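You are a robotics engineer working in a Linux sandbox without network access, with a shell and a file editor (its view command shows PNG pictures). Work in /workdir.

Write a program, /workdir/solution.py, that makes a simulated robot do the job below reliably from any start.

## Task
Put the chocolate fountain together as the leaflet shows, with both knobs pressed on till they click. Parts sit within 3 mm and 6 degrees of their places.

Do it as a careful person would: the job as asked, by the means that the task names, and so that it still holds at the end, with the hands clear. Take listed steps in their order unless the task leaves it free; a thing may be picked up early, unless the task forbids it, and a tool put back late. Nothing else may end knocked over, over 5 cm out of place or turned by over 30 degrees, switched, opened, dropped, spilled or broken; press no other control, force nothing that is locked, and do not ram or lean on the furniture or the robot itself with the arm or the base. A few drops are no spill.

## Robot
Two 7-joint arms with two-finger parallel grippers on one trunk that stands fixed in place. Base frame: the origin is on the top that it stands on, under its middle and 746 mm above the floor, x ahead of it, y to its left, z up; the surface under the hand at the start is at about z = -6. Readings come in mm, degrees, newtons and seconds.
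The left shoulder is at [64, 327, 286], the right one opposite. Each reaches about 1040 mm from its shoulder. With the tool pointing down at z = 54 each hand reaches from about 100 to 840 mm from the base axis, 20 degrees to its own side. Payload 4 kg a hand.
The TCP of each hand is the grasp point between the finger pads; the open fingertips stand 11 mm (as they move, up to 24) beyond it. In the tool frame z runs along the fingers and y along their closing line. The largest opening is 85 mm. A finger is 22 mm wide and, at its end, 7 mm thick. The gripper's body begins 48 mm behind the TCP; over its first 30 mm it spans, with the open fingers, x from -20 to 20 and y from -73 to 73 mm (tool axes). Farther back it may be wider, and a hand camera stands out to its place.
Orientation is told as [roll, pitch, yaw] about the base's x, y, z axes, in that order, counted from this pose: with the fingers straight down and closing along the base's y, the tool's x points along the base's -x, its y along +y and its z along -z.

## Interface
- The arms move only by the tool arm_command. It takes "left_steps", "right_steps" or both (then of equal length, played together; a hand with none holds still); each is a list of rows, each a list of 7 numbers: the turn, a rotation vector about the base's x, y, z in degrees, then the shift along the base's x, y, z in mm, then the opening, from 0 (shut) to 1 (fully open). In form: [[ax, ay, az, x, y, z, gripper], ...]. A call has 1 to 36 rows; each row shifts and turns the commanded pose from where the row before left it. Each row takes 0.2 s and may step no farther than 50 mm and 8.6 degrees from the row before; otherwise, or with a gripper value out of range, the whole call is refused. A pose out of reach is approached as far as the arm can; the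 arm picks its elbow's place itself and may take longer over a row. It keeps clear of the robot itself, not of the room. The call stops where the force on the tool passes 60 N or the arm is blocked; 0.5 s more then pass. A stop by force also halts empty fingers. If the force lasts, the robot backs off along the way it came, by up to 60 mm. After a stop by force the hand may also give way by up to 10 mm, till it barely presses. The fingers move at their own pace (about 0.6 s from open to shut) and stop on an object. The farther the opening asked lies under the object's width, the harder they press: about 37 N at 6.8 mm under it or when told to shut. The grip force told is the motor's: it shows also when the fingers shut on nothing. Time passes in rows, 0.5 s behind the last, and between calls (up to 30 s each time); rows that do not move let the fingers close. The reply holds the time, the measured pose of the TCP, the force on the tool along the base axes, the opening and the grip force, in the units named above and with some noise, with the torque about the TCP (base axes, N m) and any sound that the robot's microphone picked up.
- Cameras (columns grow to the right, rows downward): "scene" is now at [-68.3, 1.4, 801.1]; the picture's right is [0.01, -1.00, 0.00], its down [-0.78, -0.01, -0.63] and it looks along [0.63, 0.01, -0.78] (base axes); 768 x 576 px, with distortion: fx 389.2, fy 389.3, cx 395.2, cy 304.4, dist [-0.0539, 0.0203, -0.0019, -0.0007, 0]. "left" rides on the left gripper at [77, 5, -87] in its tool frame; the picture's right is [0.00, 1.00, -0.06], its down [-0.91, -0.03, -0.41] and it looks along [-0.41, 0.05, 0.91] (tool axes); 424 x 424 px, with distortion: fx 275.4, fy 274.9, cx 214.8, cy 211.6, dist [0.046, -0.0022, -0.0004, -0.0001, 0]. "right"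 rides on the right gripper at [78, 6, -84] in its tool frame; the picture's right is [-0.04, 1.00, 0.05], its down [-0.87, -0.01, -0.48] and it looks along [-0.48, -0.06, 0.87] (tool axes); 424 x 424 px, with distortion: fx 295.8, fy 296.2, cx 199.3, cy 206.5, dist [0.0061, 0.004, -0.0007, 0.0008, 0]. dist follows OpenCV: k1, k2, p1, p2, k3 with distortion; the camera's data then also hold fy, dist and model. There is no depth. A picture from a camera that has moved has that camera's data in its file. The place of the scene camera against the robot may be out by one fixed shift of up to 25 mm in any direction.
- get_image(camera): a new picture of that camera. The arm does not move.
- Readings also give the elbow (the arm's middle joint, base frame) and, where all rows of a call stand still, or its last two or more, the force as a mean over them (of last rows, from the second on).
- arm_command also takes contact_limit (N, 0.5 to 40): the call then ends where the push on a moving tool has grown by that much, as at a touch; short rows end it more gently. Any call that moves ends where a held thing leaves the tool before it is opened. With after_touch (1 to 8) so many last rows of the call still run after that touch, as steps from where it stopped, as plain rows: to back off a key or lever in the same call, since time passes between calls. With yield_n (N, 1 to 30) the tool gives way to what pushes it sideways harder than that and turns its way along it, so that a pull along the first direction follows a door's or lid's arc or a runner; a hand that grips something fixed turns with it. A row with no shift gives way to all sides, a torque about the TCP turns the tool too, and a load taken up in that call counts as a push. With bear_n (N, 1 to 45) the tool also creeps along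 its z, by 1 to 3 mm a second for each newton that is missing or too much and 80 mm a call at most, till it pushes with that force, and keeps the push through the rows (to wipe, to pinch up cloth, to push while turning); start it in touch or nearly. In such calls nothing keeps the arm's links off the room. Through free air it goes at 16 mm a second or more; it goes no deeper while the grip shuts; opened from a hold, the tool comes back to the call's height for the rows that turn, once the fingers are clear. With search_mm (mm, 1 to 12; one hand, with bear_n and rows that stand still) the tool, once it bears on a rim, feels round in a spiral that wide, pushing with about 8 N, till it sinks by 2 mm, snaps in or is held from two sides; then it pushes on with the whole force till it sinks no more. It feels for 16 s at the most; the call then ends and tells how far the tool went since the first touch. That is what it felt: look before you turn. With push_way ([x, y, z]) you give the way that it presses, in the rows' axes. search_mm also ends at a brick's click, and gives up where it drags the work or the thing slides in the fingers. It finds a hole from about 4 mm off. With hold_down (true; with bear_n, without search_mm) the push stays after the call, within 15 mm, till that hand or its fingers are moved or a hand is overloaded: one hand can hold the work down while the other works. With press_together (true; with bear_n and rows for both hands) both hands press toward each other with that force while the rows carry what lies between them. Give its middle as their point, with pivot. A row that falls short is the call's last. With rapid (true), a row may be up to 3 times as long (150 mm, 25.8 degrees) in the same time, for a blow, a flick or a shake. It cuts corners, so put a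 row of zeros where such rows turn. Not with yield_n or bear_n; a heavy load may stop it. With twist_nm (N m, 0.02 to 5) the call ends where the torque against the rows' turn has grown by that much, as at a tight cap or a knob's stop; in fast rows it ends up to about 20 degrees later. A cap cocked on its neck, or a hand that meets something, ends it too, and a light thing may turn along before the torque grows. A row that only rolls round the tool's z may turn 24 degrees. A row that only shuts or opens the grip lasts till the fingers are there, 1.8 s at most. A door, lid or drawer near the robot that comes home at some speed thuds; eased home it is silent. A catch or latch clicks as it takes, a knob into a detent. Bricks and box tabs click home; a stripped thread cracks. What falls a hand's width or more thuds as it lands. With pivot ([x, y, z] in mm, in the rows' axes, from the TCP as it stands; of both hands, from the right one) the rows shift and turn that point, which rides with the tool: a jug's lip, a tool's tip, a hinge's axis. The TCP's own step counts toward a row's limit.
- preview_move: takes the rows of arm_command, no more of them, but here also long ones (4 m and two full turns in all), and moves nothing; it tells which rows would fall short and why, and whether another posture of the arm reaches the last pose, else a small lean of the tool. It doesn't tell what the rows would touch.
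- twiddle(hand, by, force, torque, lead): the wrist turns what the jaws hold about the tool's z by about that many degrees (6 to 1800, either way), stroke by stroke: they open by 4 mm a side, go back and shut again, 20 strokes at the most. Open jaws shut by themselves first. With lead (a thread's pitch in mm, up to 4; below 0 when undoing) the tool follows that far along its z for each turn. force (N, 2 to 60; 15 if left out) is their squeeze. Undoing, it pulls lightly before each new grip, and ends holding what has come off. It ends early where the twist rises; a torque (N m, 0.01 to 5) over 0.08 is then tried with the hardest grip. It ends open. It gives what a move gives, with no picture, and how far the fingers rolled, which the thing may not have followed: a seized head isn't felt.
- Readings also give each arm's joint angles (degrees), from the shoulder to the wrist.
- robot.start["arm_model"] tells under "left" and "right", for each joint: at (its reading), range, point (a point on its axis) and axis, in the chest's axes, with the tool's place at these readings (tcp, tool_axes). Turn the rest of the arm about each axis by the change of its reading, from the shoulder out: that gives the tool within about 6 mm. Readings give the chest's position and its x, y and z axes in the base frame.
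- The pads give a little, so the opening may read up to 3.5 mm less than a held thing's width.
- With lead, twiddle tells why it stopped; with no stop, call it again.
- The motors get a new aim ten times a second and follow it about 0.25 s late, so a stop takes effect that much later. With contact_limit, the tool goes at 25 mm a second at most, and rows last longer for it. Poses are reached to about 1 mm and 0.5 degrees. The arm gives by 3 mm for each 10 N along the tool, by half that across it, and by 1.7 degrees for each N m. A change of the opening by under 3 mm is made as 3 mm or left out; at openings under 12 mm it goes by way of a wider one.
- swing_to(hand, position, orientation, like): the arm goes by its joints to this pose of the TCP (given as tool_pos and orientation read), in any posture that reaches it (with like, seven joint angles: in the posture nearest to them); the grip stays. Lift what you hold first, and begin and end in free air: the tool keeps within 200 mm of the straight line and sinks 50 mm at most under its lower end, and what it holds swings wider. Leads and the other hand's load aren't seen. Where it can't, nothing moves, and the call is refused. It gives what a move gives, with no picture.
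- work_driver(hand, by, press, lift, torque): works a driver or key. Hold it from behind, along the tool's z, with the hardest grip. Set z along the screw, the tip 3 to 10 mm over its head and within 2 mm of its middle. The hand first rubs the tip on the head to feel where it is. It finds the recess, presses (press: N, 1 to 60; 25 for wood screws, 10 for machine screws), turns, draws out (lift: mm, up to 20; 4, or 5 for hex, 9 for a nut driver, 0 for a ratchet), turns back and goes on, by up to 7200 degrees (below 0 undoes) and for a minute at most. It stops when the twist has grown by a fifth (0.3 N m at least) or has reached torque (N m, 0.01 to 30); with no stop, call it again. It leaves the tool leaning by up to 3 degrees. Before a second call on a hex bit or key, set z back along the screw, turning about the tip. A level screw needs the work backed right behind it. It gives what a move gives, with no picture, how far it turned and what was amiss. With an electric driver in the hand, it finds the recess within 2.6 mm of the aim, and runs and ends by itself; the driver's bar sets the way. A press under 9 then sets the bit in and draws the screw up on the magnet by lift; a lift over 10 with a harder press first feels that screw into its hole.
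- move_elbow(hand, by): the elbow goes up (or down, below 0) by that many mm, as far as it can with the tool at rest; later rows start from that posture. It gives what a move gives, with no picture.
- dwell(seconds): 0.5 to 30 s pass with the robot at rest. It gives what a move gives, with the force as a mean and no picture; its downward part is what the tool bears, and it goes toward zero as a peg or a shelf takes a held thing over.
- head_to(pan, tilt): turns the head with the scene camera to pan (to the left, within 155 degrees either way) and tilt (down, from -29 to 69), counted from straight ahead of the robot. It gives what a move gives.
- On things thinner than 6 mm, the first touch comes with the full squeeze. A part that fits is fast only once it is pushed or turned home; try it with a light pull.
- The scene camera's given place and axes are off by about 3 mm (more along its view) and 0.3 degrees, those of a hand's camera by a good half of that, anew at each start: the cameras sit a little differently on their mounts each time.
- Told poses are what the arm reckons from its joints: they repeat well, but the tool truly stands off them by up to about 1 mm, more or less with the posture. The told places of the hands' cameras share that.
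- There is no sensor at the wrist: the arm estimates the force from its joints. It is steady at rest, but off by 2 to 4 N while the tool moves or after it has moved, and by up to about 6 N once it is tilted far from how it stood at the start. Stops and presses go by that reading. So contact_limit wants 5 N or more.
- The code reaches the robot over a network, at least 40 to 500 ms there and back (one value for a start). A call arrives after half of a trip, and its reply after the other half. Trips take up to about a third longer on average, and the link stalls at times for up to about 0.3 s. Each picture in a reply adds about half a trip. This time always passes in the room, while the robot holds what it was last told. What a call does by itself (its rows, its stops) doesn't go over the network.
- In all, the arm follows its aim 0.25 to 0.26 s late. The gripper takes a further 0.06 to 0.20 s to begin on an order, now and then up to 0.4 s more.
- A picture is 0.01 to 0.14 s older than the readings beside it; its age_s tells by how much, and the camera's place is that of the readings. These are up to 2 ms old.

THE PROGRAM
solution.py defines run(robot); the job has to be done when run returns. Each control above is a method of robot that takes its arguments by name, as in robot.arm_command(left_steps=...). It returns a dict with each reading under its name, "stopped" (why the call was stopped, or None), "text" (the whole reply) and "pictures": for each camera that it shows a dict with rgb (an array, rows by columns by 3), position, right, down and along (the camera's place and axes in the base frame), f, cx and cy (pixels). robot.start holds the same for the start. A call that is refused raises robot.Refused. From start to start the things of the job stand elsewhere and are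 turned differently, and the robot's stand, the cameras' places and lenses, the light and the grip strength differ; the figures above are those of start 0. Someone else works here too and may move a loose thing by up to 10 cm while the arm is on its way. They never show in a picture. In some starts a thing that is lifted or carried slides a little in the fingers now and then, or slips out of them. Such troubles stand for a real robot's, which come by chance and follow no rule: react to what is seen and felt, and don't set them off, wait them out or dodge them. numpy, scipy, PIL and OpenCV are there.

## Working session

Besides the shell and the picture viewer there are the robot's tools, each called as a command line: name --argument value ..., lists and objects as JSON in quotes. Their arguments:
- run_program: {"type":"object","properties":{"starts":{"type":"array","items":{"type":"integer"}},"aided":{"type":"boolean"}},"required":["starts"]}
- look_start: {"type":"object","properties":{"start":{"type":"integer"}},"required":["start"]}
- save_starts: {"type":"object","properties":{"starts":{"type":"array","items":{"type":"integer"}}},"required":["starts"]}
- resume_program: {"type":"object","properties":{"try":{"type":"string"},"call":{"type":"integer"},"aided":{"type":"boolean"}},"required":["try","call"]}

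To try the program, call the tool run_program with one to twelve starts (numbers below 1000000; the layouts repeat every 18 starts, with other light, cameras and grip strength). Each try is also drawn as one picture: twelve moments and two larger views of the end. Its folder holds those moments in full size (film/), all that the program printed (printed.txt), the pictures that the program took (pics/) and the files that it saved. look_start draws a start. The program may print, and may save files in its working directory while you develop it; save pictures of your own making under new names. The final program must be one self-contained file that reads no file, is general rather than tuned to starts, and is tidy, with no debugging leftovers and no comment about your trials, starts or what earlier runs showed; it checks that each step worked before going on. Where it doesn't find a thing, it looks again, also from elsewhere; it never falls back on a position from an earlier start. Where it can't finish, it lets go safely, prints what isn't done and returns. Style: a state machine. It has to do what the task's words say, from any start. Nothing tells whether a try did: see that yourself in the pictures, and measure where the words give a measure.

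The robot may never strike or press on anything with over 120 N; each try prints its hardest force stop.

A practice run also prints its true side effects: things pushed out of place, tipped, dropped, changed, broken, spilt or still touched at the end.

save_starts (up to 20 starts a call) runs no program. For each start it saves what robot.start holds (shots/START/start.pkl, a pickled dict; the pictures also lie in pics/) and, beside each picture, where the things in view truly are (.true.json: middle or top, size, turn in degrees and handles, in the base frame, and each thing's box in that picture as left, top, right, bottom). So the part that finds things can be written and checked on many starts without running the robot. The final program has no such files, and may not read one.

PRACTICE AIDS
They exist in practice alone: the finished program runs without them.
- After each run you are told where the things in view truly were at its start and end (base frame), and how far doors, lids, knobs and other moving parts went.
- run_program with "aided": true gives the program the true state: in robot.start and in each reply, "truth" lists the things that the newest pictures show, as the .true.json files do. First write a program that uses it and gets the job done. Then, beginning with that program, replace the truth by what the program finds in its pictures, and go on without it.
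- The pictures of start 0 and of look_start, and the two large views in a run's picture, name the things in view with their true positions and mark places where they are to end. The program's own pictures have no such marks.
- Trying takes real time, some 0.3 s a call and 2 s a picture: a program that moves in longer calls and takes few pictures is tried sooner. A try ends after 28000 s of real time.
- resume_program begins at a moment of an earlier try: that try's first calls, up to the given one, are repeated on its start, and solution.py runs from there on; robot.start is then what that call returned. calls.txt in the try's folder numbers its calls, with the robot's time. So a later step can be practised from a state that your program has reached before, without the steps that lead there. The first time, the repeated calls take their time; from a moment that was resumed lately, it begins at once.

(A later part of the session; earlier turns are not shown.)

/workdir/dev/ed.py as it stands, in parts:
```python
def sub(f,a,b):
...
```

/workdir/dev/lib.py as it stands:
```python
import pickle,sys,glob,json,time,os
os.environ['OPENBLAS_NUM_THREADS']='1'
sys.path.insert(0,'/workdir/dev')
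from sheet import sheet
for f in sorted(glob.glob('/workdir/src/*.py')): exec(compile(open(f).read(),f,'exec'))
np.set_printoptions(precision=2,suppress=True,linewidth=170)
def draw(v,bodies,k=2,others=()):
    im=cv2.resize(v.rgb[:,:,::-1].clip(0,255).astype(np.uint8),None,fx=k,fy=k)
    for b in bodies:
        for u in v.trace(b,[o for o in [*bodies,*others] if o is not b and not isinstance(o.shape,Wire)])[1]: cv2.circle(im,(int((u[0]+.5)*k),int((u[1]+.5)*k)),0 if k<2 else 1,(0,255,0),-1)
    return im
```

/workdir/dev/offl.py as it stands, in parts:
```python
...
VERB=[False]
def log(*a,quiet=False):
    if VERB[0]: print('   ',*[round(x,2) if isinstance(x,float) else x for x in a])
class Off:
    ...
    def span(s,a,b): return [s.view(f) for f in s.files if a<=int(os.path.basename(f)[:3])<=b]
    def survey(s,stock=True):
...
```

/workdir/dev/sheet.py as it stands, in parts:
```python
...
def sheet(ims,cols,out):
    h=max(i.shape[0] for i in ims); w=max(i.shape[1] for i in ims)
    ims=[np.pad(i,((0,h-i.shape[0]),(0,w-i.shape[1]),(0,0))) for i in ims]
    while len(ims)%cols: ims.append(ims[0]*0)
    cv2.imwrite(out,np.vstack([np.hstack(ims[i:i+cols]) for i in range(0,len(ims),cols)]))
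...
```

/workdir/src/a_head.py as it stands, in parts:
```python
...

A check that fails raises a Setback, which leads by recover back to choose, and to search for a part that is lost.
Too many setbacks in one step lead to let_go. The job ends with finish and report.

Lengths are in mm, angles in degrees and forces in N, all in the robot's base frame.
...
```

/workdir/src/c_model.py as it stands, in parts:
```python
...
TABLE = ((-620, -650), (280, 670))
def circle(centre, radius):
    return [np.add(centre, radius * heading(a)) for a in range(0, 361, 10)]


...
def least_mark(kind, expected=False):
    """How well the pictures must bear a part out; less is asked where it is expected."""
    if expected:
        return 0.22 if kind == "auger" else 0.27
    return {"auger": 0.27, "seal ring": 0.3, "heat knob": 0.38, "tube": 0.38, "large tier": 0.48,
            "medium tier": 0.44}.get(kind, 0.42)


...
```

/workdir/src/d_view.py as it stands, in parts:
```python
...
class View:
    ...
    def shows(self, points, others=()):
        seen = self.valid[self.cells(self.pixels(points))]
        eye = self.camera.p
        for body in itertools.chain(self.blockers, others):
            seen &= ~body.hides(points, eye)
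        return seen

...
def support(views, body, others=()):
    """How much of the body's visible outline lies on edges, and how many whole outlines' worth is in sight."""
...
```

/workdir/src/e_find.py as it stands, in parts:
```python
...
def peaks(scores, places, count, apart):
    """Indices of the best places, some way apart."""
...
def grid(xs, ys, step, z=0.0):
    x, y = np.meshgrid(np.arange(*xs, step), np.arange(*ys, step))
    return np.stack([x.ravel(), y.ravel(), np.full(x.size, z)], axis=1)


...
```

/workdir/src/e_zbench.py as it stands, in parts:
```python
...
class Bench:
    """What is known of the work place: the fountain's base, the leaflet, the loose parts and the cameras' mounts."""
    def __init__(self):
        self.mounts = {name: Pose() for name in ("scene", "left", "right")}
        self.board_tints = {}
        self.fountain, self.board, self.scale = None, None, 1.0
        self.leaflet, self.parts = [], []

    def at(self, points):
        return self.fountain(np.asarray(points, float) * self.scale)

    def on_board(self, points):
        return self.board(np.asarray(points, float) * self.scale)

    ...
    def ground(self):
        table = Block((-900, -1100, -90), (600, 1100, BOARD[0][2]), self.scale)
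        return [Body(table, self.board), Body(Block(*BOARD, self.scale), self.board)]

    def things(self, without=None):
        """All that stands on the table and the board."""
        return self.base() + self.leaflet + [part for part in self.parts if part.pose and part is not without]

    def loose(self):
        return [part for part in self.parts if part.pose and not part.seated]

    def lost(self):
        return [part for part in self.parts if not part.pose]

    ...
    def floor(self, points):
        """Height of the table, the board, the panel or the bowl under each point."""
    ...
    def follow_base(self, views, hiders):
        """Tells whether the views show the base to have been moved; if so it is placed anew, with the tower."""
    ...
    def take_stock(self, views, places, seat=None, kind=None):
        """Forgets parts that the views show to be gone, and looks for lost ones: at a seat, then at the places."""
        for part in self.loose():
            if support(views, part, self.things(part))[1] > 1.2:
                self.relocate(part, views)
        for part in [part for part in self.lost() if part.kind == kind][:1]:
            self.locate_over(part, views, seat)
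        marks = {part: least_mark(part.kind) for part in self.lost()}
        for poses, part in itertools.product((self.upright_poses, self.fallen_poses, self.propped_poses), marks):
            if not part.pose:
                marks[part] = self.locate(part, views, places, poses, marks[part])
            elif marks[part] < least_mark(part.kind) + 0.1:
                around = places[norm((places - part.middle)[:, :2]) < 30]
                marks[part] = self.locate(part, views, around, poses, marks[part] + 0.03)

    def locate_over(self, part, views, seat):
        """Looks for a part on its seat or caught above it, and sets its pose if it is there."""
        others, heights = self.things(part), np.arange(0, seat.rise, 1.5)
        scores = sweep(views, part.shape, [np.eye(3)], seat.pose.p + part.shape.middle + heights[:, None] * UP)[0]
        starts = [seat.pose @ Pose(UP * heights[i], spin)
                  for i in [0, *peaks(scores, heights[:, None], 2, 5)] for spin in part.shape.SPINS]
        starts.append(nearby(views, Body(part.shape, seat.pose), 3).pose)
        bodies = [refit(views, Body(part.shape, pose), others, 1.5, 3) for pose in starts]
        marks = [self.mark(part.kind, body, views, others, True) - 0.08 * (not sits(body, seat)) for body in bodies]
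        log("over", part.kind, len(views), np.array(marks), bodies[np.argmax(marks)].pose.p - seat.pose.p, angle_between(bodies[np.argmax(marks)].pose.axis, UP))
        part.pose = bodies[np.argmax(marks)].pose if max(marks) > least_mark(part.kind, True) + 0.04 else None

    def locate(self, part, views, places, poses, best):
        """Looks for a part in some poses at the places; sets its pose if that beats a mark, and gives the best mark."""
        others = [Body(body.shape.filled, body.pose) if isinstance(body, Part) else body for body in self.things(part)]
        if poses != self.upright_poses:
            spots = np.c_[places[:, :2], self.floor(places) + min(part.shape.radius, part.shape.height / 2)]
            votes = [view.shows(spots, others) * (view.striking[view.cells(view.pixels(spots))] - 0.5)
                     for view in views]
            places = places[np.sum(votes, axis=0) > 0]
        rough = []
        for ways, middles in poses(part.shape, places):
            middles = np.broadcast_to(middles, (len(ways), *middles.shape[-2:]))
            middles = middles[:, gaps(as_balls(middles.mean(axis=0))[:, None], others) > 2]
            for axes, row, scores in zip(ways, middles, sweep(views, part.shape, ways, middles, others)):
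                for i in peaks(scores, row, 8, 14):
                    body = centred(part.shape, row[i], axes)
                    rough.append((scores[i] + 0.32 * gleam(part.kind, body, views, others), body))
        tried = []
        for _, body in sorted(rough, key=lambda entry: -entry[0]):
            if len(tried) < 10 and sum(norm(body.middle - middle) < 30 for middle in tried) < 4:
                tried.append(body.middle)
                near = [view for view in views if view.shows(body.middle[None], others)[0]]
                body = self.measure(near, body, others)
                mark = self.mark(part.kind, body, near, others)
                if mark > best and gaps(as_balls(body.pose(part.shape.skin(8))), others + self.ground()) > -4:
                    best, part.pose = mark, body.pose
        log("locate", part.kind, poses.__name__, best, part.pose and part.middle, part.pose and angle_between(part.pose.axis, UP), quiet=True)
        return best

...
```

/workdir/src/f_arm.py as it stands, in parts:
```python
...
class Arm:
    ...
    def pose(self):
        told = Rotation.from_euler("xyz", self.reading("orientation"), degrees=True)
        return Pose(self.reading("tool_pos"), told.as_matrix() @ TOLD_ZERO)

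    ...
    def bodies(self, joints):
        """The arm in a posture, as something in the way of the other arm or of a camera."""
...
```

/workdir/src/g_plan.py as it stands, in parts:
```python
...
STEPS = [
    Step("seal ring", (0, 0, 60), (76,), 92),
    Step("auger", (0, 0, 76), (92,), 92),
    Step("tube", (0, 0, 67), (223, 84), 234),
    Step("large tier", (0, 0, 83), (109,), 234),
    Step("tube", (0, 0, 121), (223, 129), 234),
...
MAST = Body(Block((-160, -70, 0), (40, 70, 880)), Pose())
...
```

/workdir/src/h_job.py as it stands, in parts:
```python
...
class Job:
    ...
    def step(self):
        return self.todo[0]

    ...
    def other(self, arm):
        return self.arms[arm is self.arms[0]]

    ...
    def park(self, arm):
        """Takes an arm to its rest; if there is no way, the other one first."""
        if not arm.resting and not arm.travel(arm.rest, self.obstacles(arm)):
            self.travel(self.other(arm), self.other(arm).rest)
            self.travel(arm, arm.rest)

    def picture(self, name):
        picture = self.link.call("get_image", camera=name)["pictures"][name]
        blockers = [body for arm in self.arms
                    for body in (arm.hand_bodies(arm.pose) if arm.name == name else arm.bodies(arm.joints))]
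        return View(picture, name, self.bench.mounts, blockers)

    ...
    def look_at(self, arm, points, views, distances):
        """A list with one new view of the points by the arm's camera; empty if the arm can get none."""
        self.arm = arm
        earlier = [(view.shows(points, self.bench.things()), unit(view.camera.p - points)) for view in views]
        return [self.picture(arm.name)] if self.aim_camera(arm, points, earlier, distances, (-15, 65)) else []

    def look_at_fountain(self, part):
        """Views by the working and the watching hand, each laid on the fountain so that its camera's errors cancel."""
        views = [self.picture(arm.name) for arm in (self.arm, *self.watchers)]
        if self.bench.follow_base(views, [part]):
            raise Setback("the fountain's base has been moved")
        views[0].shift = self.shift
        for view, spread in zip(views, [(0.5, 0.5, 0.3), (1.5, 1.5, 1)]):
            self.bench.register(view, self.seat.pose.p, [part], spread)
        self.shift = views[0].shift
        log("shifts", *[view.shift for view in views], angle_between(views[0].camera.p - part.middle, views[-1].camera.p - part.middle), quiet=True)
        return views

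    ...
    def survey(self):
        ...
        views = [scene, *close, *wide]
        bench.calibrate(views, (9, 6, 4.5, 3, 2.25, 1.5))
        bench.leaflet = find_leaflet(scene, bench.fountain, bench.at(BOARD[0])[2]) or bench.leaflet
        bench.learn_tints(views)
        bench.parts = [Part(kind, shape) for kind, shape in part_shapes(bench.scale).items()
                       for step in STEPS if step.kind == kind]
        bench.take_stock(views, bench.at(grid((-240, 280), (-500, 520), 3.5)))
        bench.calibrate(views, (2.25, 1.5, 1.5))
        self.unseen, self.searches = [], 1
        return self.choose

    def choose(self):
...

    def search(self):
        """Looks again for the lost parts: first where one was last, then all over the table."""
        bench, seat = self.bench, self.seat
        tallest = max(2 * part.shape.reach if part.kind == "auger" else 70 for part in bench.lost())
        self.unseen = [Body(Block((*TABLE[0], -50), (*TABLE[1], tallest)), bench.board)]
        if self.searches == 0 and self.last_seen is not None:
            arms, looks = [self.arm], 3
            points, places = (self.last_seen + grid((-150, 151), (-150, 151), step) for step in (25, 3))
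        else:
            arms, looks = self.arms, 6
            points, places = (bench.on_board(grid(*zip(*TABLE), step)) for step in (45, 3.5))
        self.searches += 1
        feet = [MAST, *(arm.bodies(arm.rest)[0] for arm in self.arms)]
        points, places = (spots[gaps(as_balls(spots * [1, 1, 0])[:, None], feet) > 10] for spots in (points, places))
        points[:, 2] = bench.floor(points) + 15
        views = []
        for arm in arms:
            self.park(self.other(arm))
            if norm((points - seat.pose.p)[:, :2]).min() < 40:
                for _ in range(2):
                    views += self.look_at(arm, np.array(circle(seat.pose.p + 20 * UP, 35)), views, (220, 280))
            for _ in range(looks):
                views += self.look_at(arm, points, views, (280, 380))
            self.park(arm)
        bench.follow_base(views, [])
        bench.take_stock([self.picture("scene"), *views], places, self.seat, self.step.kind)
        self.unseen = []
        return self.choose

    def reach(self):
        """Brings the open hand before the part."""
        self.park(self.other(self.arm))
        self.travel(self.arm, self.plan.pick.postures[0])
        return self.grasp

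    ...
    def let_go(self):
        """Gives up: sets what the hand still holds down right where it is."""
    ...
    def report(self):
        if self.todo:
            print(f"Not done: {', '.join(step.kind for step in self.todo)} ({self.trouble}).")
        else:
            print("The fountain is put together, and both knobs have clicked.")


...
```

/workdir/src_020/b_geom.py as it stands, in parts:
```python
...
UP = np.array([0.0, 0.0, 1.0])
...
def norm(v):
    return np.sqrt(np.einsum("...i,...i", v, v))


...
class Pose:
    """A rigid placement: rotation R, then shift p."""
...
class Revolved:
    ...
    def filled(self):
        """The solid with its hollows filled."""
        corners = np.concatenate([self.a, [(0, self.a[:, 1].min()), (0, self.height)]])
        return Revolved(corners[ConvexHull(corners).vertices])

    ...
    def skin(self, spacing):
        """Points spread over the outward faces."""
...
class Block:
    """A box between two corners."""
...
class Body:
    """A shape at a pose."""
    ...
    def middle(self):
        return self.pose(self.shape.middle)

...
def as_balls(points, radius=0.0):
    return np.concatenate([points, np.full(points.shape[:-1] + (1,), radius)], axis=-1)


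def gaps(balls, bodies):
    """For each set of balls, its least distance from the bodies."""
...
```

View /tmp/s1.png

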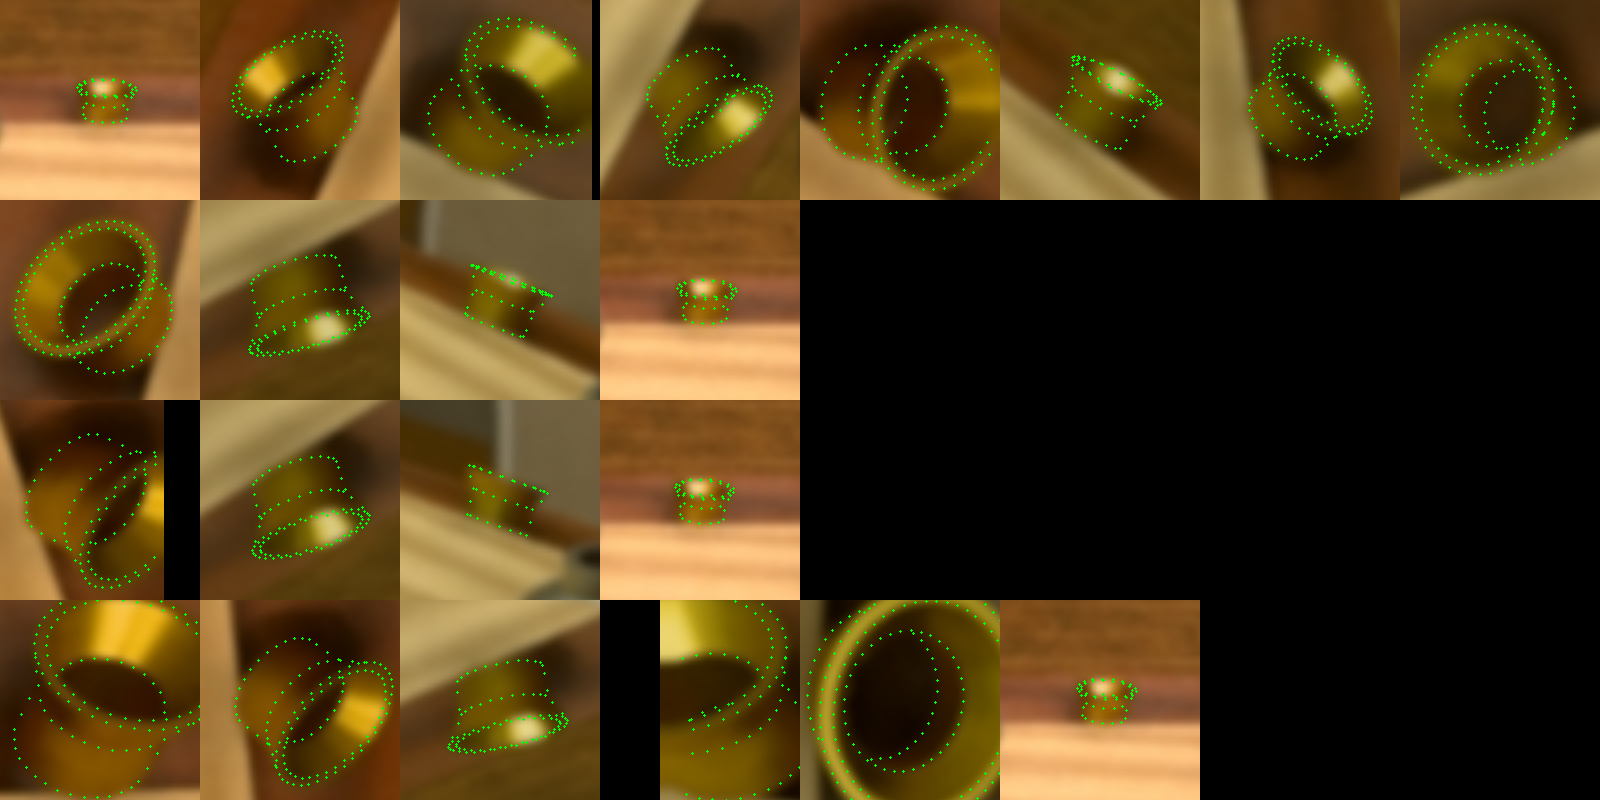

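save_starts --starts '[97,98,99,100,101,102,103,104,105,106,107,108,109,110,111,112,114]'

```text
shots/97: start.pkl, pics/000_scene.true.json, pics/000_right.true.json, pics/000_left.true.json
shots/98: start.pkl, pics/000_scene.true.json, pics/000_right.true.json, pics/000_left.true.json
shots/99: start.pkl, pics/000_scene.true.json, pics/000_right.true.json, pics/000_left.true.json
shots/100: start.pkl, pics/000_scene.true.json, pics/000_right.true.json, pics/000_left.true.json
shots/101: start.pkl, pics/000_scene.true.json, pics/000_right.true.json, pics/000_left.true.json
shots/102: start.pkl, pics/000_scene.true.json, pics/000_right.true.json, pics/000_left.true.json
shots/103: start.pkl, pics/000_scene.true.json, pics/000_right.true.json, pics/000_left.true.json
shots/104: start.pkl, pics/000_scene.true.json, pics/000_right.true.json, pics/000_left.true.json
shots/105: start.pkl, pics/000_scene.true.json, pics/000_right.true.json, pics/000_left.true.json
shots/106: start.pkl, pics/000_scene.true.json, pics/000_right.true.json, pics/000_left.true.json
shots/107: start.pkl, pics/000_scene.true.json, pics/000_right.true.json, pics/000_left.true.json
shots/108: start.pkl, pics/000_scene.true.json, pics/000_right.true.json, pics/000_left.true.json
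shots/109: start.pkl, pics/000_scene.true.json, pics/000_right.true.json, pics/000_left.true.json
shots/110: start.pkl, pics/000_scene.true.json, pics/000_right.true.json, pics/000_left.true.json
shots/111: start.pkl, pics/000_scene.true.json, pics/000_right.true.json, pics/000_left.true.json
shots/112: start.pkl, pics/000_scene.true.json, pics/000_right.true.json, pics/000_left.true.json
shots/114: start.pkl, pics/000_scene.true.json, pics/000_right.true.json, pics/000_left.true.json
```

```bash
cd /workdir; cp -r src src_021; cat > dev/margins.py <<'E'
exec(open('/workdir/dev/offl.py').read())
for run in sys.argv[1:]:
    M={}
    old=Bench.locate
    def loc(self,part,views,places,poses,best,old=old):
        p=part.pose; r=old(self,part,views,places,poses,best)
        if part.pose is not p: M[part]=(r-least_mark(part.kind),poses.__name__[0])
        return r
    Bench.locate=loc
    o=Off(run); o.survey(); Bench.locate=old
    print(run,' '.join('%s %s'%(p.kind[:3],'%.2f%s'%M[p] if p in M else 'LOST') for p in o.job.bench.parts),flush=True)
E
R=($(ls runs | grep -E '^02[12]_')); (python3 dev/margins.py ${R[@]:0:9} > /tmp/m1.txt 2>&1 & python3 dev/margins.py ${R[@]:9} > /tmp/m2.txt 2>&1; wait); cat /tmp/m1.txt /tmp/m2.txt
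```

```text
Still running in the background as job /tmp/bash_jobs.1000/a48fe428b1e4 (pid 9688).
```

```bash
cd /workdir; cat src/g_plan.py
```

```text
# ------------------------------------------------------------------ planning

# seat: where the part's foot ends, in the fountain's frame; rims: the heights of its foot at which it
# starts to slide over something; top: the highest point under it.
Step = collections.namedtuple("Step", "kind seat rims top")
STEPS = [
    Step("seal ring", (0, 0, 60), (76,), 92),
    Step("auger", (0, 0, 76), (92,), 92),
    Step("tube", (0, 0, 67), (223, 84), 234),
    Step("large tier", (0, 0, 83), (109,), 234),
    Step("tube", (0, 0, 121), (223, 129), 234),
    Step("medium tier", (0, 0, 137), (163,), 234),
    Step("tube", (0, 0, 175), (223, 183), 234),
    Step("small tier", (0, 0, 191), (217,), 237),
    Step("crown", (0, 0, 229), (237,), 237),
    Step("heat knob", (-29.7, 140, 41), (51,), 51),
    Step("motor knob", (29.7, 140, 41), (51,), 51),
]

# low: how far down the part the pads come; width: the part's width there; tilts: of the tool against its axis;
# inverted: all this counts with the part upside down, and for a tier on the wall of its rim.
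Grip = collections.namedtuple("Grip", "low width tilts inverted", defaults=[False])
KNOB_GRIPS = [Grip(7, 26.8, (0, 10, 20, 30, 45)), Grip(4, 26.8, (52, 60, 70)), Grip(3, 26.8, (0, 25, 50, 56), True)]
RIM_GRIP = Grip(3, 4, (0, 25, 40, 52, 62, 68), True)
GRIPS = {
    "seal ring": [Grip(1.2, 46, (0, 10, 20, 30))],
    "auger": [Grip(122, 20.6, (0, 15, 30, 45, 60, 75, 90)),
              *(Grip(low, 20.6, (60, 75, 90, 100)) for low in (100, 80, 60))],
    "tube": [Grip(38.5, 30.4, (15, 30, 45, 52, 60, 70, 80, 90, 98, 106, 114)), Grip(35, 41, (15, 45, 55), True)],
    "large tier": [Grip(25, 46, (30, 45, 52, 60, 70, 80)), RIM_GRIP],
    "medium tier": [Grip(25, 46, (15, 30, 45, 52, 60, 70, 80)), RIM_GRIP],
    "small tier": [Grip(25, 46, (0, 15, 30, 45, 60)), RIM_GRIP],
    "crown": [Grip(14, 54, (0, 15, 30, 45, 60, 75)), Grip(13, 40.4, (0, 25, 50, 56), True)],
    "heat knob": KNOB_GRIPS,
    "motor knob": KNOB_GRIPS,
}
STANDOFF = 70.0
HOVER = 14.0
SLACK = 18.0
LIFT = 45.0
SQUEEZE = 10.0
RING_SQUEEZE = 9.0
CARRY_COSTS = 1 / np.array([300, 300, 200, 300, 60, 100, 150])
MAST = Body(Block((-160, -70, 0), (40, 70, 880)), Pose())

# Where a part is to be set down from a rise above it, past rims at some heights over that pose.
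Target = collections.namedtuple("Target", "pose rise rims")
Plan = collections.namedtuple("Plan", "cost arm part grip pick")


def inverted_frames(part):
    """The frames in which an overturned part is gripped."""
    if part.pose.axis[2] > -0.2:
        return []
    if "tier" not in part.kind:
        return [Pose(UP * part.shape.height, turn([0, 180, 0]))]
    rim, knee = (np.r_[0, part.shape.a[corners].mean(axis=0)] for corners in ([0, 1], [2, -1]))
    return [Pose(knee, turn_onto(UP, rim - knee) @ turn(UP * side)) for side in (0, 180)]


def grip_poses(part, scale):
    """The tool's poses in a part's frame when it holds the part, each with the part's width and the tool's tilt."""
    for low, width, tilts, inverted in GRIPS[part.kind]:
        for frame, tilt in itertools.product(inverted_frames(part) if inverted else [Pose()], tilts):
            axes = tool_axes(0, tilt)
            sine, _, rise = axes[:, 2]
            beyond = min(12 * np.sqrt(sine), part.shape.radius - 1.5 - 11 * abs(rise) if tilt > 48 else np.inf)
            tips = np.array([beyond, 0, low * scale + 11 * sine + 26 * max(0.0, rise)])
            yield frame @ Pose(tips - tip_reach(width * scale) * axes[:, 2], axes), width * scale, tilt


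def crowding(balls, loose, fixed):
    """A cost for how near the hand's balls come to things; only the fingers may come close to what is fixed."""
    fingers, body = balls[balls[:, 3] < 12], balls[balls[:, 3] >= 12]
    finger_room, body_room = gaps(fingers, loose), gaps(body, loose + fixed)
    if finger_room < 2.5 or body_room < 9 or gaps(fingers, fixed) < 0:
        return np.inf
    return 4 * max(0.0, 1 - finger_room / 16) ** 2 + 4 * max(0.0, 1 - body_room / 28) ** 2


def backward(tool):
    return -STANDOFF * tool.axis


class Passage:
    """A way for the tool to come straight to a part's pose and to leave it again."""

    def __init__(self, arm, pose, path, postures, awkwardness, width, scene):
        self.arm, self.pose, self.path, self.postures = arm, pose, path, postures
        self.awkwardness, self.width, self.scene = awkwardness, width, scene

    def cost(self):
        width, (loose, fixed) = self.width, self.scene
        if gaps(self.arm.link_balls(self.postures), loose + fixed).min() < 12:
            return np.inf
        first, _, tool, last = self.path
        stations = [(hand_balls(round(width + SLACK)), tool.moved((end.p - tool.p) * share))
                    for end in (first, last) for share in (0, 0.15, 0.35, 0.6, 1)]
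        stations.append((hand_balls(round(width)), tool))
        balls = [np.c_[pose(local[:, :3]), local[:, 3]] for local, pose in stations]
        return self.awkwardness + crowding(np.concatenate(balls), loose, fixed)


def passages(arm, pose, grip, before, after, width, scene):
    """The passages within the arm's reach, all round the part's axis."""
    found = []
    for azimuth in range(0, 360, 10):
        turned = pose @ Pose(R=turn(UP * azimuth))
        tool = turned @ grip
        path = [tool.moved(shift) for shift in (before(tool), before(tool) / 2, 0, after(tool))]
        joints, costs = map(np.array, zip(*map(arm.postures, path)))
        costs = costs.max(axis=0) + np.abs(np.diff(joints, axis=0)).max(axis=(0, 2)) / 40 + 3 * tool.R[2, 1] ** 2
        for rows in np.split(np.arange(len(costs)), 2):
            row = rows[costs[rows].argmin()]
            if costs[row] < 7:
                found.append(Passage(arm, turned, path, joints[:, row], costs[row], width, scene))
    return found


def nearest_passage(arm, options):
    """The best of the passages from the arm's present posture; None if none is clear."""
    best, least = None, np.inf
    for passage in sorted(options, key=lambda option: option.awkwardness):
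        effort = np.abs(passage.postures[0] - arm.joints) @ CARRY_COSTS
        if effort + passage.awkwardness < least and effort + passage.cost < least:
            best, least = passage, effort + passage.cost
    return best


def plan_move(arm, part, lift, target, scale, scene):
    """The best way for an arm to take a part so that it can be set down on the target; None if there is none."""
    best = Plan(np.inf, *[None] * 4)
    for grip, width, tilt in grip_poses(part, scale):
        picks = tilt / 30 < best.cost and passages(arm, part.pose, grip, backward, lambda _: lift * UP, width, scene)
        places = picks and passages(arm, target.pose, grip, lambda _: target.rise * UP, backward, width, scene)
        if not places:
            continue
        lifted, hovering = np.array([p.postures[-1] for p in picks]), np.array([p.postures[0] for p in places])
        effort = (np.abs(lifted[:, None] - hovering) @ CARRY_COSTS + np.abs(lifted - arm.rest)[:, 4:5] / 200
                  + tilt / 30 + max(0.0, -arm.side * part.middle[1]) / 300)
        bounds = effort + np.add.outer([p.awkwardness for p in picks], [p.awkwardness for p in places])
        for i, j in zip(*np.unravel_index(np.argsort(bounds, axis=None), bounds.shape)):
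            if bounds[i, j] >= best.cost:
                break
            if effort[i, j] + picks[i].cost + places[j].cost < best.cost:
                best = Plan(effort[i, j] + picks[i].cost + places[j].cost, arm, part, grip, picks[i])
    return best if best.arm else None


def vantages(arm, points, earlier, distances, tilts, hiders, rng):
    """Postures from which the arm's camera shows the points, best first.

    Earlier tells for each former view which points it showed, and from which way.
    """
    need = 0.4 ** sum((seen for seen, _ in earlier), np.zeros(len(points)))
    options = []
    for target in rng.choice(points, 500, p=need / need.sum()):
        axes = tool_axes(bearing(target - arm.shoulder) + rng.uniform(-110, 110), rng.uniform(*tilts))
        tool = Pose(target - axes @ (arm.camera.p + rng.uniform(*distances) * arm.camera.axis), axes)
        joints, costs = arm.postures(tool)
        if costs.min() < 2.5:
            camera = tool @ arm.camera
            x, y, z = camera.local(points).T
            seen = (np.abs(x) < 0.6 * z) & (y > -0.6 * z) & (y < np.where(np.abs(x) < 0.25 * z, 0.5, 0.1) * z)
            for body in hiders:
                seen[seen] = ~body.hides(points[seen], camera.p)
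            worth = need * seen * np.minimum(distances[0] / z, z / distances[0])
            for before, way in earlier:
                worth = worth * np.where(before, 0.15 + 0.85 * norm(np.cross(way, unit(camera.p - points))), 1)
            posture = joints[costs.argmin()]
            options.append((worth.sum() / (1 + np.abs(posture - arm.joints).max() / 600), posture))
    return [posture for worth, posture in sorted(options, key=lambda option: -option[0]) if worth > 0]
```

```bash
cd /workdir; cat src/b_geom.py; cat dev/ed.py dev/clean.sh
```

```text
# ------------------------------------------------------------------ geometry

UP = np.array([0.0, 0.0, 1.0])


def unit(v):
    v = np.asarray(v, float)
    return v / np.maximum(norm(v), 1e-12)[..., None]


def norm(v):
    return np.sqrt(np.einsum("...i,...i", v, v))


def turn(rotvec):
    """Rotation matrix of a rotation vector in degrees."""
    return Rotation.from_rotvec(np.array(rotvec, float), degrees=True).as_matrix()


def rotvec_of(matrix):
    return Rotation.from_matrix(matrix).as_rotvec(degrees=True)


def angle_between(a, b):
    return np.degrees(np.arccos(np.clip(np.sum(unit(a) * unit(b), axis=-1), -1, 1)))


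def turn_onto(a, b):
    """The smallest rotation that takes direction a to direction b."""
    axis = np.cross(a, b)
    if norm(axis) < 1e-9:
        axis = np.cross(a, [0.6, 0.8, 0.0])
    return turn(unit(axis) * angle_between(a, b))


def heading(degrees):
    return np.array([np.cos(np.radians(degrees)), np.sin(np.radians(degrees)), 0.0])


def bearing(v):
    return float(np.degrees(np.arctan2(v[1], v[0])))


class Pose:
    """A rigid placement: rotation R, then shift p."""

    def __init__(self, p=(0, 0, 0), R=None):
        self.p = np.array(p, float)
        self.R = np.eye(3) if R is None else R

    def __matmul__(self, other):
        return Pose(self.R @ other.p + self.p, self.R @ other.R)

    def __call__(self, points):
        return np.asarray(points, float) @ self.R.T + self.p

    def local(self, points):
        return (np.asarray(points, float) - self.p) @ self.R

    def inverse(self):
        return Pose(-self.p @ self.R, self.R.T)

    def moved(self, shift):
        return Pose(self.p + shift, self.R)

    def turned(self, R, about):
        return Pose(R @ (self.p - about) + about, R @ self.R)

    @property
    def axis(self):
        return self.R[:, 2]


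class Revolved:
    """A solid of revolution about z, from its counter-clockwise (radius, height) profile."""

    SPINS = [np.eye(3)]

    def __init__(self, profile, scale=1.0):
        self.a = np.array(profile, float) * scale
        self.along = np.roll(self.a, -1, axis=0) - self.a
        self.length = norm(self.along)
        self.normal = self.along[:, ::-1] * [1, -1] / self.length[:, None]
        self.real = self.a[:, 0] + self.along[:, 0] / 2 > 0
        self.sharp = np.sum(self.normal * np.roll(self.normal, 1, axis=0), axis=1) < 0.88
        self.radius, self.height = self.a.max(axis=0)
        self.middle = UP * (self.height + self.a[:, 1].min()) / 2
        self.reach = norm(self.a - [0, self.middle[2]]).max()
        self.can_lie = self.height > 0.96 * self.radius
        self.reversible = np.allclose(self.a[::-1], self.a * [1, -1] + [0, self.height])

    def filled(self):
        """The solid with its hollows filled."""
        corners = np.concatenate([self.a, [(0, self.a[:, 1].min()), (0, self.height)]])
        return Revolved(corners[ConvexHull(corners).vertices])

    def slim(self):
        """The solid made so much thinner that it lies inside its own outline."""
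        return Revolved(self.a * [0.95, 1])

    def distance(self, points):
        """Signed distance of the points from the solid."""
        q = np.stack([norm(points[:, :2]), points[:, 2]], axis=1)[:, None] - self.a[self.real]
        along = self.along[self.real]
        t = np.clip(np.sum(q * along, axis=2) / self.length[self.real] ** 2, 0, 1)
        nearest = norm(q - t[..., None] * along).min(axis=1)
        spans = (q[..., 1] >= 0) != (q[..., 1] >= along[:, 1])
        outward = (q[..., 1] * along[:, 0] - q[..., 0] * along[:, 1]) * along[:, 1] > 0
        return np.where(np.sum(spans & outward, axis=1) % 2, -nearest, nearest)

    def hides(self, points, eye):
        """Which of the points the solid hides from the eye."""
        ray = unit(eye - points)
        a, along, (nr, nz) = self.a[self.real], self.along[self.real], self.normal[self.real].T
        k = nr * a[:, 0] + nz * (a[:, 1] - points[:, 2:])
        m = nz * ray[:, 2:]
        qa = nr ** 2 * np.sum(ray[:, :2] ** 2, axis=1)[:, None] - m ** 2
        qb = nr ** 2 * np.sum(ray[:, :2] * points[:, :2], axis=1)[:, None] + k * m
        qc = nr ** 2 * np.sum(points[:, :2] ** 2, axis=1)[:, None] - k ** 2
        disc = qb ** 2 - qa * qc
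        hidden = np.zeros(len(points), bool)
        for root in (np.sqrt(np.abs(disc)), -np.sqrt(np.abs(disc))):
            t = (root - qb) / np.where(np.abs(qa) < 1e-9, 1e-9, qa)
            hit = points[:, None] + t[..., None] * ray[:, None]
            r, z = norm(hit[..., :2]) - a[:, 0], hit[..., 2] - a[:, 1]
            share = (r * along[:, 0] + z * along[:, 1]) / self.length[self.real] ** 2
            on_face = (np.abs(r * nr + z * nz) < 1e-2) & (share > 0) & (share < 1)
            hidden |= np.any((disc > -1e-6) & (t > 0.3) & (t < norm(eye - points)[:, None]) & on_face, axis=1)
        return hidden

    def outline(self, eye, spacing):
        """Points and tangents of the rims and silhouettes that show from the eye."""
        rims = np.flatnonzero(self.a[:, 0] > 0)
        counts = np.maximum(10, 2 * np.pi * self.a[rims, 0] / spacing).astype(int)
        index = np.repeat(rims, counts)
        phi = np.concatenate([np.arange(n) * 2 * np.pi / n for n in counts])
        c, s, (r, z) = np.cos(phi), np.sin(phi), self.a[index].T
        sight = np.stack([eye[0] * c + eye[1] * s - r, eye[2] - z], axis=1)
        faces = [np.sum(sight * self.normal[i], axis=1) > 0 for i in (index, index - 1)]
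        keep = (faces[0] != faces[1]) | (self.sharp[index] & faces[0])
        points = [np.stack([r * c, r * s, z], axis=1)[keep]]
        tangents = [np.stack([-s, c, 0 * c], axis=1)[keep]]

        walls = np.flatnonzero(self.real & (self.normal[:, 0] > 0.05) & (self.length > spacing))
        if len(walls):
            counts = (self.length[walls] / spacing).astype(int)
            index = np.repeat(walls, counts)
            share = np.concatenate([(np.arange(n) + 0.5) / n for n in counts])
            r, z = (self.a[index] + share[:, None] * self.along[index]).T
            nr, nz = self.normal[index].T
            cosine = (nr * r + nz * (z - eye[2])) / (nr * max(norm(eye[:2]), 1e-6))
            keep = np.abs(cosine) < 1
            for side in (1, -1):
                phi = np.arctan2(eye[1], eye[0]) + side * np.arccos(np.clip(cosine, -1, 1))
                c, s = np.cos(phi), np.sin(phi)
                points.append(np.stack([r * c, r * s, z], axis=1)[keep])
                tangents.append(np.stack([-nz * c, -nz * s, nr], axis=1)[keep])
        points, tangents = np.concatenate(points), np.concatenate(tangents)
        seen = ~self.hides(points, eye)
        return points[seen], tangents[seen]

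    @functools.lru_cache(maxsize=None)
    def skin(self, spacing):
        """Points spread over the outward faces."""
        rings = [self.a[i] + self.along[i] * t
                 for i in np.flatnonzero(self.real & (self.normal[:, 0] > -0.05))
                 for t in np.arange(0, 1, min(1.0, spacing / self.length[i]))]
        return np.array([[r * np.cos(phi), r * np.sin(phi), z] for r, z in rings
                         for phi in np.linspace(0, 2 * np.pi, int(2 * np.pi * r / spacing) + 1, endpoint=False)])


class Block:
    """A box between two corners."""

    def __init__(self, low, high, scale=1.0):
        self.low, self.high = np.minimum(low, high) * scale, np.maximum(low, high) * scale
        self.middle = (self.low + self.high) / 2
        self.reach = norm(self.high - self.middle)

    def distance(self, points):
        beyond = np.abs(points - self.middle) - (self.high - self.middle)
        return norm(np.maximum(beyond, 0)) + np.minimum(beyond.max(axis=-1), 0)

    def hides(self, points, eye):
        ray = eye - points + 1e-9
        first, second = (self.low - points) / ray, (self.high - points) / ray
        enter, leave = np.minimum(first, second).max(axis=1), np.maximum(first, second).min(axis=1)
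        return (enter < leave) & (leave > 0.004) & (enter < 1)

    def outline(self, eye, spacing):
        corners = np.array(list(itertools.product(*zip(self.low, self.high))))
        edges = [pair for pair in itertools.combinations(corners, 2) if np.sum(pair[0] != pair[1]) == 1]
        points, tangents = Wire(edges).outline(eye, spacing)
        seen = ~self.hides(points, eye)
        return points[seen], tangents[seen]


class Wire:
    """Edges given as polylines."""

    def __init__(self, lines, scale=1.0):
        lines = [np.array(line, float) * scale for line in lines]
        self.start = np.concatenate([line[:-1] for line in lines])
        self.step = np.concatenate([np.diff(line, axis=0) for line in lines])
        self.middle = self.start.mean(axis=0)
        self.reach = norm(self.start - self.middle).max()

    def outline(self, eye, spacing):
        ends = np.cumsum(norm(self.step))
        at = np.arange(spacing / 2, ends[-1], spacing)
        i = np.searchsorted(ends, at)
        tangents = unit(self.step[i])
        return self.start[i] + self.step[i] - tangents * (ends[i] - at)[:, None], tangents


class Body:
    """A shape at a pose."""

    def __init__(self, shape, pose):
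        self.shape, self.pose = shape, pose

    @property
    def middle(self):
        return self.pose(self.shape.middle)

    def reversed(self):
        return Body(self.shape, self.pose.turned(turn(180 * self.pose.R[:, 0]), self.middle))

    def distance(self, points, cap=40.0):
        """Signed distances of the points, exact below the cap."""
        result = np.maximum(norm(points - self.middle) - self.shape.reach, cap)
        near = result <= cap
        if near.any():
            result[near] = self.shape.distance(self.pose.local(points[near]))
        return result

    def hides(self, points, eye):
        ray, offset = unit(points - eye), self.middle - eye
        hidden = offset @ offset - (ray @ offset) ** 2 < self.shape.reach ** 2
        if hidden.any():
            hidden[hidden] = self.shape.hides(self.pose.local(points[hidden]), self.pose.local(eye))
        return hidden


def as_balls(points, radius=0.0):
    return np.concatenate([points, np.full(points.shape[:-1] + (1,), radius)], axis=-1)


def gaps(balls, bodies):
    """For each set of balls, its least distance from the bodies."""
    flat = balls.reshape(-1, 4)
    least = np.full(len(flat), 60.0)
    for body in bodies:
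        least = np.minimum(least, body.distance(flat[:, :3], flat[:, 3] + 40) - flat[:, 3])
    return least.reshape(balls.shape[:-1]).min(axis=-1)


def sub(f,a,b):
    f='/workdir/src/'+{'a':'a_head','b':'b_geom','c':'c_model','d':'d_view','e':'e_find','z':'e_zbench','f':'f_arm','g':'g_plan','h':'h_job'}[f]+'.py'
    s=open(f).read()
    if isinstance(a,tuple):
        assert s.count(a[0])==1,(f,a[0],s.count(a[0])); i=s.index(a[0]); k=s.index(a[1],i+1); s=s[:i]+b+s[k:]
    else:
        assert s.count(a)==1,(f,a,s.count(a)); s=s.replace(a,b)
    open(f,'w').write(s)
cd /workdir; cat src/*.py | grep -v '^\s*log(' > solution.py
python3 - <<'PY'
import ast,re,collections
s=open('solution.py').read(); t=ast.parse(s)
words=collections.Counter(re.findall(r'[A-Za-z_]\w*',s))
for n in ast.walk(t):
    if isinstance(n,(ast.FunctionDef,ast.ClassDef)) and words[n.name]<2 and not n.name.startswith('__'): print('unused def',n.name)
    if isinstance(n,ast.Attribute) and isinstance(n.ctx,ast.Store) and not any(isinstance(m,ast.Attribute) and m.attr==n.attr and isinstance(m.ctx,ast.Load) for m in ast.walk(t)): print('unused attr',n.attr)
    if isinstance(n,ast.FunctionDef):
        st={m.id for m in ast.walk(n) if isinstance(m,ast.Name) and isinstance(m.ctx,ast.Store)}|{a.arg for a in n.args.args}
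        ld={m.id for m in ast.walk(n) if isinstance(m,ast.Name) and isinstance(m.ctx,ast.Load)}
        if st-ld-{'_','self'}: print('unused local',n.name,st-ld-{'_','self'})
for n in t.body:
    if isinstance(n,ast.Assign):
        for m in ast.walk(n.targets[0]):
            if isinstance(m,ast.Name) and words[m.id]<2: print('unused const',m.id)
    if isinstance(n,(ast.Import,ast.ImportFrom)):
        for a in n.names:
            if words[a.asname or a.name]<2: print('unused import',a.name)
L=s.split('\n')
for i,l in enumerate(L,1):
    if len(l)>120: print(i,len(l),l.strip())
    if re.search(r'\blog\(|truth|debug|open\(|pickle|start \d',l) and 'np.log' not in l: print('??',i,l)
print(len(L),'lines; triple blanks',s.count('\n\n\n\n'))
PY
```

```bash
cat /tmp/m1.txt /tmp/m2.txt
```

```text
021_start100 lar 0.19u med 0.13u sma 0.25u tub 0.14u tub 0.14u tub 0.11u cro 0.09u sea 0.33u hea 0.21u mot 0.14u aug 0.09u
021_start101 lar 0.26u med 0.19u sma 0.17u tub 0.21u tub 0.12u tub 0.11u cro 0.17u sea 0.31u hea 0.27u mot 0.24u aug 0.13u
021_start102 lar 0.23u med 0.14u sma 0.26u tub 0.14u tub 0.08u tub 0.08f cro 0.12u sea 0.31u hea 0.22u mot 0.20u aug 0.13u
021_start103 lar 0.25u med 0.14u sma 0.25u tub 0.13u tub 0.11u tub 0.10u cro 0.13u sea 0.37u hea 0.25u mot 0.15u aug 0.20u
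021_start104 lar 0.22u med 0.19u sma 0.25u tub 0.22u tub 0.12u tub 0.12u cro 0.18u sea 0.08u hea 0.18u mot 0.10u aug 0.12u
021_start105 lar 0.26u med 0.14u sma 0.24u tub 0.18u tub 0.14u tub 0.12f cro 0.12u sea 0.39u hea 0.28u mot 0.28u aug 0.08u
021_start106 lar 0.23u med 0.21u sma 0.16u tub 0.18u tub 0.19u tub 0.15f cro 0.18u sea 0.46u hea 0.35u mot 0.30u aug 0.19u
021_start107 lar 0.30u med 0.20u sma 0.31u tub 0.20u tub 0.17u tub 0.11f cro 0.19u sea 0.38u hea 0.31u mot 0.26u aug 0.18u
021_start108 lar 0.26u med 0.22u sma 0.30u tub 0.17u tub 0.13u tub 0.12f cro 0.13u sea 0.32u hea 0.26u mot 0.20u aug 0.15u
021_start97 lar 0.29u med 0.15u sma 0.28u tub 0.22u tub 0.18u tub 0.12u cro 0.09u sea 0.37u hea 0.28u mot 0.13u aug 0.14u
021_start98 lar 0.31u med 0.18u sma 0.29u tub 0.12u tub 0.10u tub 0.06u cro 0.11u sea 0.33u hea 0.33u mot 0.12u aug 0.15u
021_start99 lar 0.29u med 0.19u sma 0.29u tub 0.20u tub 0.16u tub 0.15u cro 0.25u sea 0.37u hea 0.32u mot 0.28u aug 0.20u
022_start109 lar 0.28u med 0.17u sma 0.26u tub 0.11u tub 0.14f tub 0.10f cro 0.14u sea 0.30u hea 0.24u mot 0.15u aug 0.11u
022_start110 lar 0.21u med 0.19u sma 0.22u tub 0.18u tub 0.13u tub 0.13u cro 0.11u sea 0.32u hea 0.26u mot 0.22u aug 0.17u
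022_start111 lar 0.22u med 0.15u sma 0.23u tub 0.17u tub 0.15u tub 0.14f cro 0.06u sea 0.36u hea 0.30u mot 0.27u aug 0.18u
022_start112 lar 0.29u med 0.19u sma 0.19u tub 0.14u tub 0.09u tub 0.06u cro 0.10u sea 0.32u hea 0.16u mot 0.16u aug 0.10u
022_start113 lar 0.20u med 0.12u sma 0.26u tub 0.19u tub 0.09u tub 0.09f cro LOST sea 0.39u hea 0.29u mot 0.22u aug 0.16u
022_start114 lar 0.29u med 0.20u sma 0.28u tub 0.20u tub 0.15u tub 0.13u cro 0.19u sea 0.34u hea 0.24u mot 0.22u aug 0.14u
```

```bash
cd /workdir; python3 - <<'E'
exec(open('/workdir/dev/ed.py').read())
sub('z','''        self.leaflet, self.parts = [], []
''','''        self.leaflet, self.parts, self.glimpses = [], [], []
''')
sub('z','''    def loose(self):
''','''    def solids(self, without=None):
        """The things, with the parts' hollows filled."""
        return [Body(body.shape.filled, body.pose) if isinstance(body, Part) else body for body in self.things(without)]

    def loose(self):
''')
sub('z','''        others = [Body(body.shape.filled, body.pose) if isinstance(body, Part) else body for body in self.things(part)]
''','''        others = self.solids(part)
''')
sub('z','''        marks = {part: least_mark(part.kind) for part in self.lost()}
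''','''        marks, self.glimpses = {part: least_mark(part.kind) for part in self.lost()}, []
''')
sub('z','''                if mark > best and gaps(as_balls(body.pose(part.shape.skin(8))), others + self.ground()) > -4:
                    best, part.pose = mark, body.pose
''','''                if gaps(as_balls(body.pose(part.shape.skin(8))), others + self.ground()) > -4:
                    self.glimpses.append((mark, part.kind, body.middle))
                    if mark > best:
                        best, part.pose = mark, body.pose
''')
sub('z','''    def locate_over(self, part, views, seat):
''','''    def hunches(self):
        """For each kind of lost part, the free place where it has just shown best, though too faintly to be sure."""
        kinds = {part.kind for part in self.lost()}
        spots = {kind: middle for mark, kind, middle in sorted(self.glimpses, key=lambda glimpse: glimpse[0])
                 if kind in kinds and mark > 0.7 * least_mark(kind) and gaps(as_balls(middle[None]), self.solids()) > 2}
        return list(spots.values())

    def locate_over(self, part, views, seat):
''')
sub('h',('    def search(self):','    def reach(self):'),'''    def search(self):
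        """Looks again for the lost parts: first where one was last, then all over the table."""
        self.searches += 1
        if self.searches == 1 and self.last_seen is not None:
            points, places = (self.last_seen + grid((-150, 151), (-150, 151), step) for step in (25, 3))
            self.comb([self.arm], 3, (280, 380), points, places)
        else:
            points, places = (self.bench.on_board(grid(*zip(*TABLE), step)) for step in (45, 3.5))
            self.comb(self.arms, 6, (280, 380), points, places)
        return self.inspect

    def inspect(self):
        """Takes a closer look wherever a lost part seems to be."""
        for spot in self.bench.hunches():
            log("hunch", spot)
            points, places = (spot + grid((-36, 37), (-36, 37), step) for step in (18, 3))
            self.comb([self.arms[int(spot[1] < 0)]], 3, (230, 340), points, places)
        return self.choose

''')
sub('h','''    def look_at_fountain(self, part):
''','''    def comb(self, arms, looks, distances, points, places):
        """Has each of the arms take some looks at the points, and seeks the lost parts at the places."""
        bench, seat = self.bench, self.seat
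        tallest = max([70, *(part.shape.height for part in bench.lost())])
        self.unseen = [Body(Block((*TABLE[0], -50), (*TABLE[1], tallest)), bench.board)]
        feet = [MAST, *(arm.bodies(arm.rest)[0] for arm in self.arms)]
        points, places = (spots[gaps(as_balls(spots * [1, 1, 0])[:, None], feet) > 10] for spots in (points, places))
        points[:, 2] = bench.floor(points) + 15
        views = []
        for arm in arms:
            self.park(self.other(arm))
            if norm((points - seat.pose.p)[:, :2]).min() < 40:
                for _ in range(2):
                    views += self.look_at(arm, np.array(circle(seat.pose.p + 20 * UP, 35)), views, (220, 280))
            for _ in range(looks):
                views += self.look_at(arm, points, views, distances)
            self.park(arm)
        bench.follow_base(views, [])
        bench.take_stock([self.picture("scene"), *views], places, self.seat, self.step.kind)
        self.unseen = []

    def look_at_fountain(self, part):
''')
sub('h','''        self.unseen, self.searches = [], 1
        return self.choose
''','''        self.unseen, self.searches = [], 1
        return self.inspect
''')
sub('a','''A check that fails raises a Setback, which leads by recover back to choose, and to search for a part that is lost.
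Too many setbacks in one step lead to let_go. The job ends with finish and report.
''','''A check that fails raises a Setback, which leads by recover back to choose, and to search and inspect for a part that
is lost. Too many setbacks in one step lead to let_go. The job ends with finish and report.
''')
E
cat > /tmp/t.py <<'E'
exec(open('/workdir/dev/offl.py').read())
o=Off('022_start113'); V=o.survey(); b=o.job.bench; j=o.job
crown=[p for p in b.parts if p.kind=='crown'][0]
def show(n): print(n,[p.kind for p in b.lost()],b.hunches(),[(round(float(m),2),k,x.round()) for m,k,x in sorted(b.glimpses,key=lambda g:-g[0]) if k=='crown' and norm(x-[744,-191,10])>25][:4],flush=True)
show('survey')
places=b.on_board(grid(*zip(*TABLE),3.5))
for name,vs in (('s1',o.span(77,149)),):
    crown.pose=None; b.take_stock(vs,places); show(name)
for i,st in enumerate(STEPS[:8]):
    p=[p for p in b.parts if p.kind==st.kind and not p.seated][0]; p.seated=True; p.pose=Pose(b.at(st.seat))
for name,vs in (('gone1',o.span(653,727)),('gone2',o.span(730,796)),('gone3',o.span(801,862))):
    crown.pose=None; b.take_stock(vs,places); show(name)
E
time python3 /tmp/t.py
```

```text
survey ['crown'] [array([ 743.52, -191.63,   10.66])] [(0.16, 'crown', array([396., 311.,   4.])), (0.16, 'crown', array([ 595., -377.,   10.])), (0.14, 'crown', array([ 582., -359.,   17.])), (0.0, 'crown', array([596., 153.,  54.]))]
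s1 ['crown'] [array([ 186.34, -139.65,   13.28])] [(0.36, 'crown', array([ 186., -140.,   13.])), (0.0, 'crown', array([657., 308.,  17.])), (0.0, 'crown', array([598., 154.,  54.])), (0.0, 'crown', array([585., 149.,  54.]))]
Still running in the background as job /tmp/bash_jobs.1000/756b248b8d53 (pid 9804).
```

```bash
cd /workdir; python3 - <<'E'
exec(open('/workdir/dev/ed.py').read())
sub('z',('    def hunches(self):','    def locate_over('),'''    def hunches(self):
        """The few free places where lost parts have just shown best, though too faintly to be sure."""
        kinds = {part.kind for part in self.lost()}
        scores = np.array([(kind in kinds) * (mark / least_mark(kind) - 0.7) for kind, mark, _ in self.glimpses])
        spots = np.reshape([middle for _, _, middle in self.glimpses], (-1, 3))
        return spots[peaks(scores * (gaps(as_balls(spots)[:, None], self.solids()) > 2), spots, 3, 40)]

''')
sub('z','self.glimpses.append((mark, part.kind, body.middle))','self.glimpses.append((part.kind, mark, body.middle))')
sub('h','''            log("hunch", spot)
            points, places = (spot + grid((-36, 37), (-36, 37), step) for step in (18, 3))
            self.comb([self.arms[int(spot[1] < 0)]], 3, (230, 340), points, places)
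''','''            if self.bench.lost():
                log("hunch", spot)
                points, places = (spot + grid((-36, 37), (-36, 37), step) for step in (18, 3))
                self.comb([self.arms[int(spot[1] < 0)]], 3, (230, 340), points, places)
''')
E
cat > /tmp/t2.py <<'E'
exec(open('/workdir/dev/offl.py').read())
o=Off('022_start113'); V=o.survey(False); b=o.job.bench; j=o.job
print('empty',b.hunches())
crown=[p for p in b.parts if p.kind=='crown'][0]
vs=o.span(77,149); VERB[0]=True
best=0.1
for poses in (b.upright_poses,b.fallen_poses,b.propped_poses): best=b.locate(crown,vs,[186,-140,0]+grid((-20,21),(-20,21),3.5),poses,best)
ims=[]; oth=b.things(crown)
for v in vs:
    if v.shows(crown.middle[None],oth)[0]:
        print(v.name,support([v],crown,oth)); ims.append(draw(v,[crown],1,oth))
sheet(ims,3,'/tmp/s1.png')
E
time python3 /tmp/t2.py; cat /tmp/bash_jobs.1000/756b248b8d53/stdout
```

```text
empty []
    locate crown upright_poses 0.1 None None
    locate crown fallen_poses 0.1 None None
    locate crown propped_poses 0.36 [ 186.02 -143.63   13.53] 70.64
left (np.float64(0.15114076447418986), 1.000000001)
left (np.float64(0.4916363424613974), 1.000000001)
scene (np.float64(0.49801624263606187), 1.000000001)
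survey ['crown'] [array([ 743.52, -191.63,   10.66])] [(0.16, 'crown', array([396., 311.,   4.])), (0.16, 'crown', array([ 595., -377.,   10.])), (0.14, 'crown', array([ 582., -359.,   17.])), (0.0, 'crown', array([596., 153.,  54.]))]
s1 ['crown'] [array([ 186.34, -139.65,   13.28])] [(0.36, 'crown', array([ 186., -140.,   13.])), (0.0, 'crown', array([657., 308.,  17.])), (0.0, 'crown', array([598., 154.,  54.])), (0.0, 'crown', array([585., 149.,  54.]))]
real	0m10.375s
user	0m10.009s
sys	0m0.263s
```

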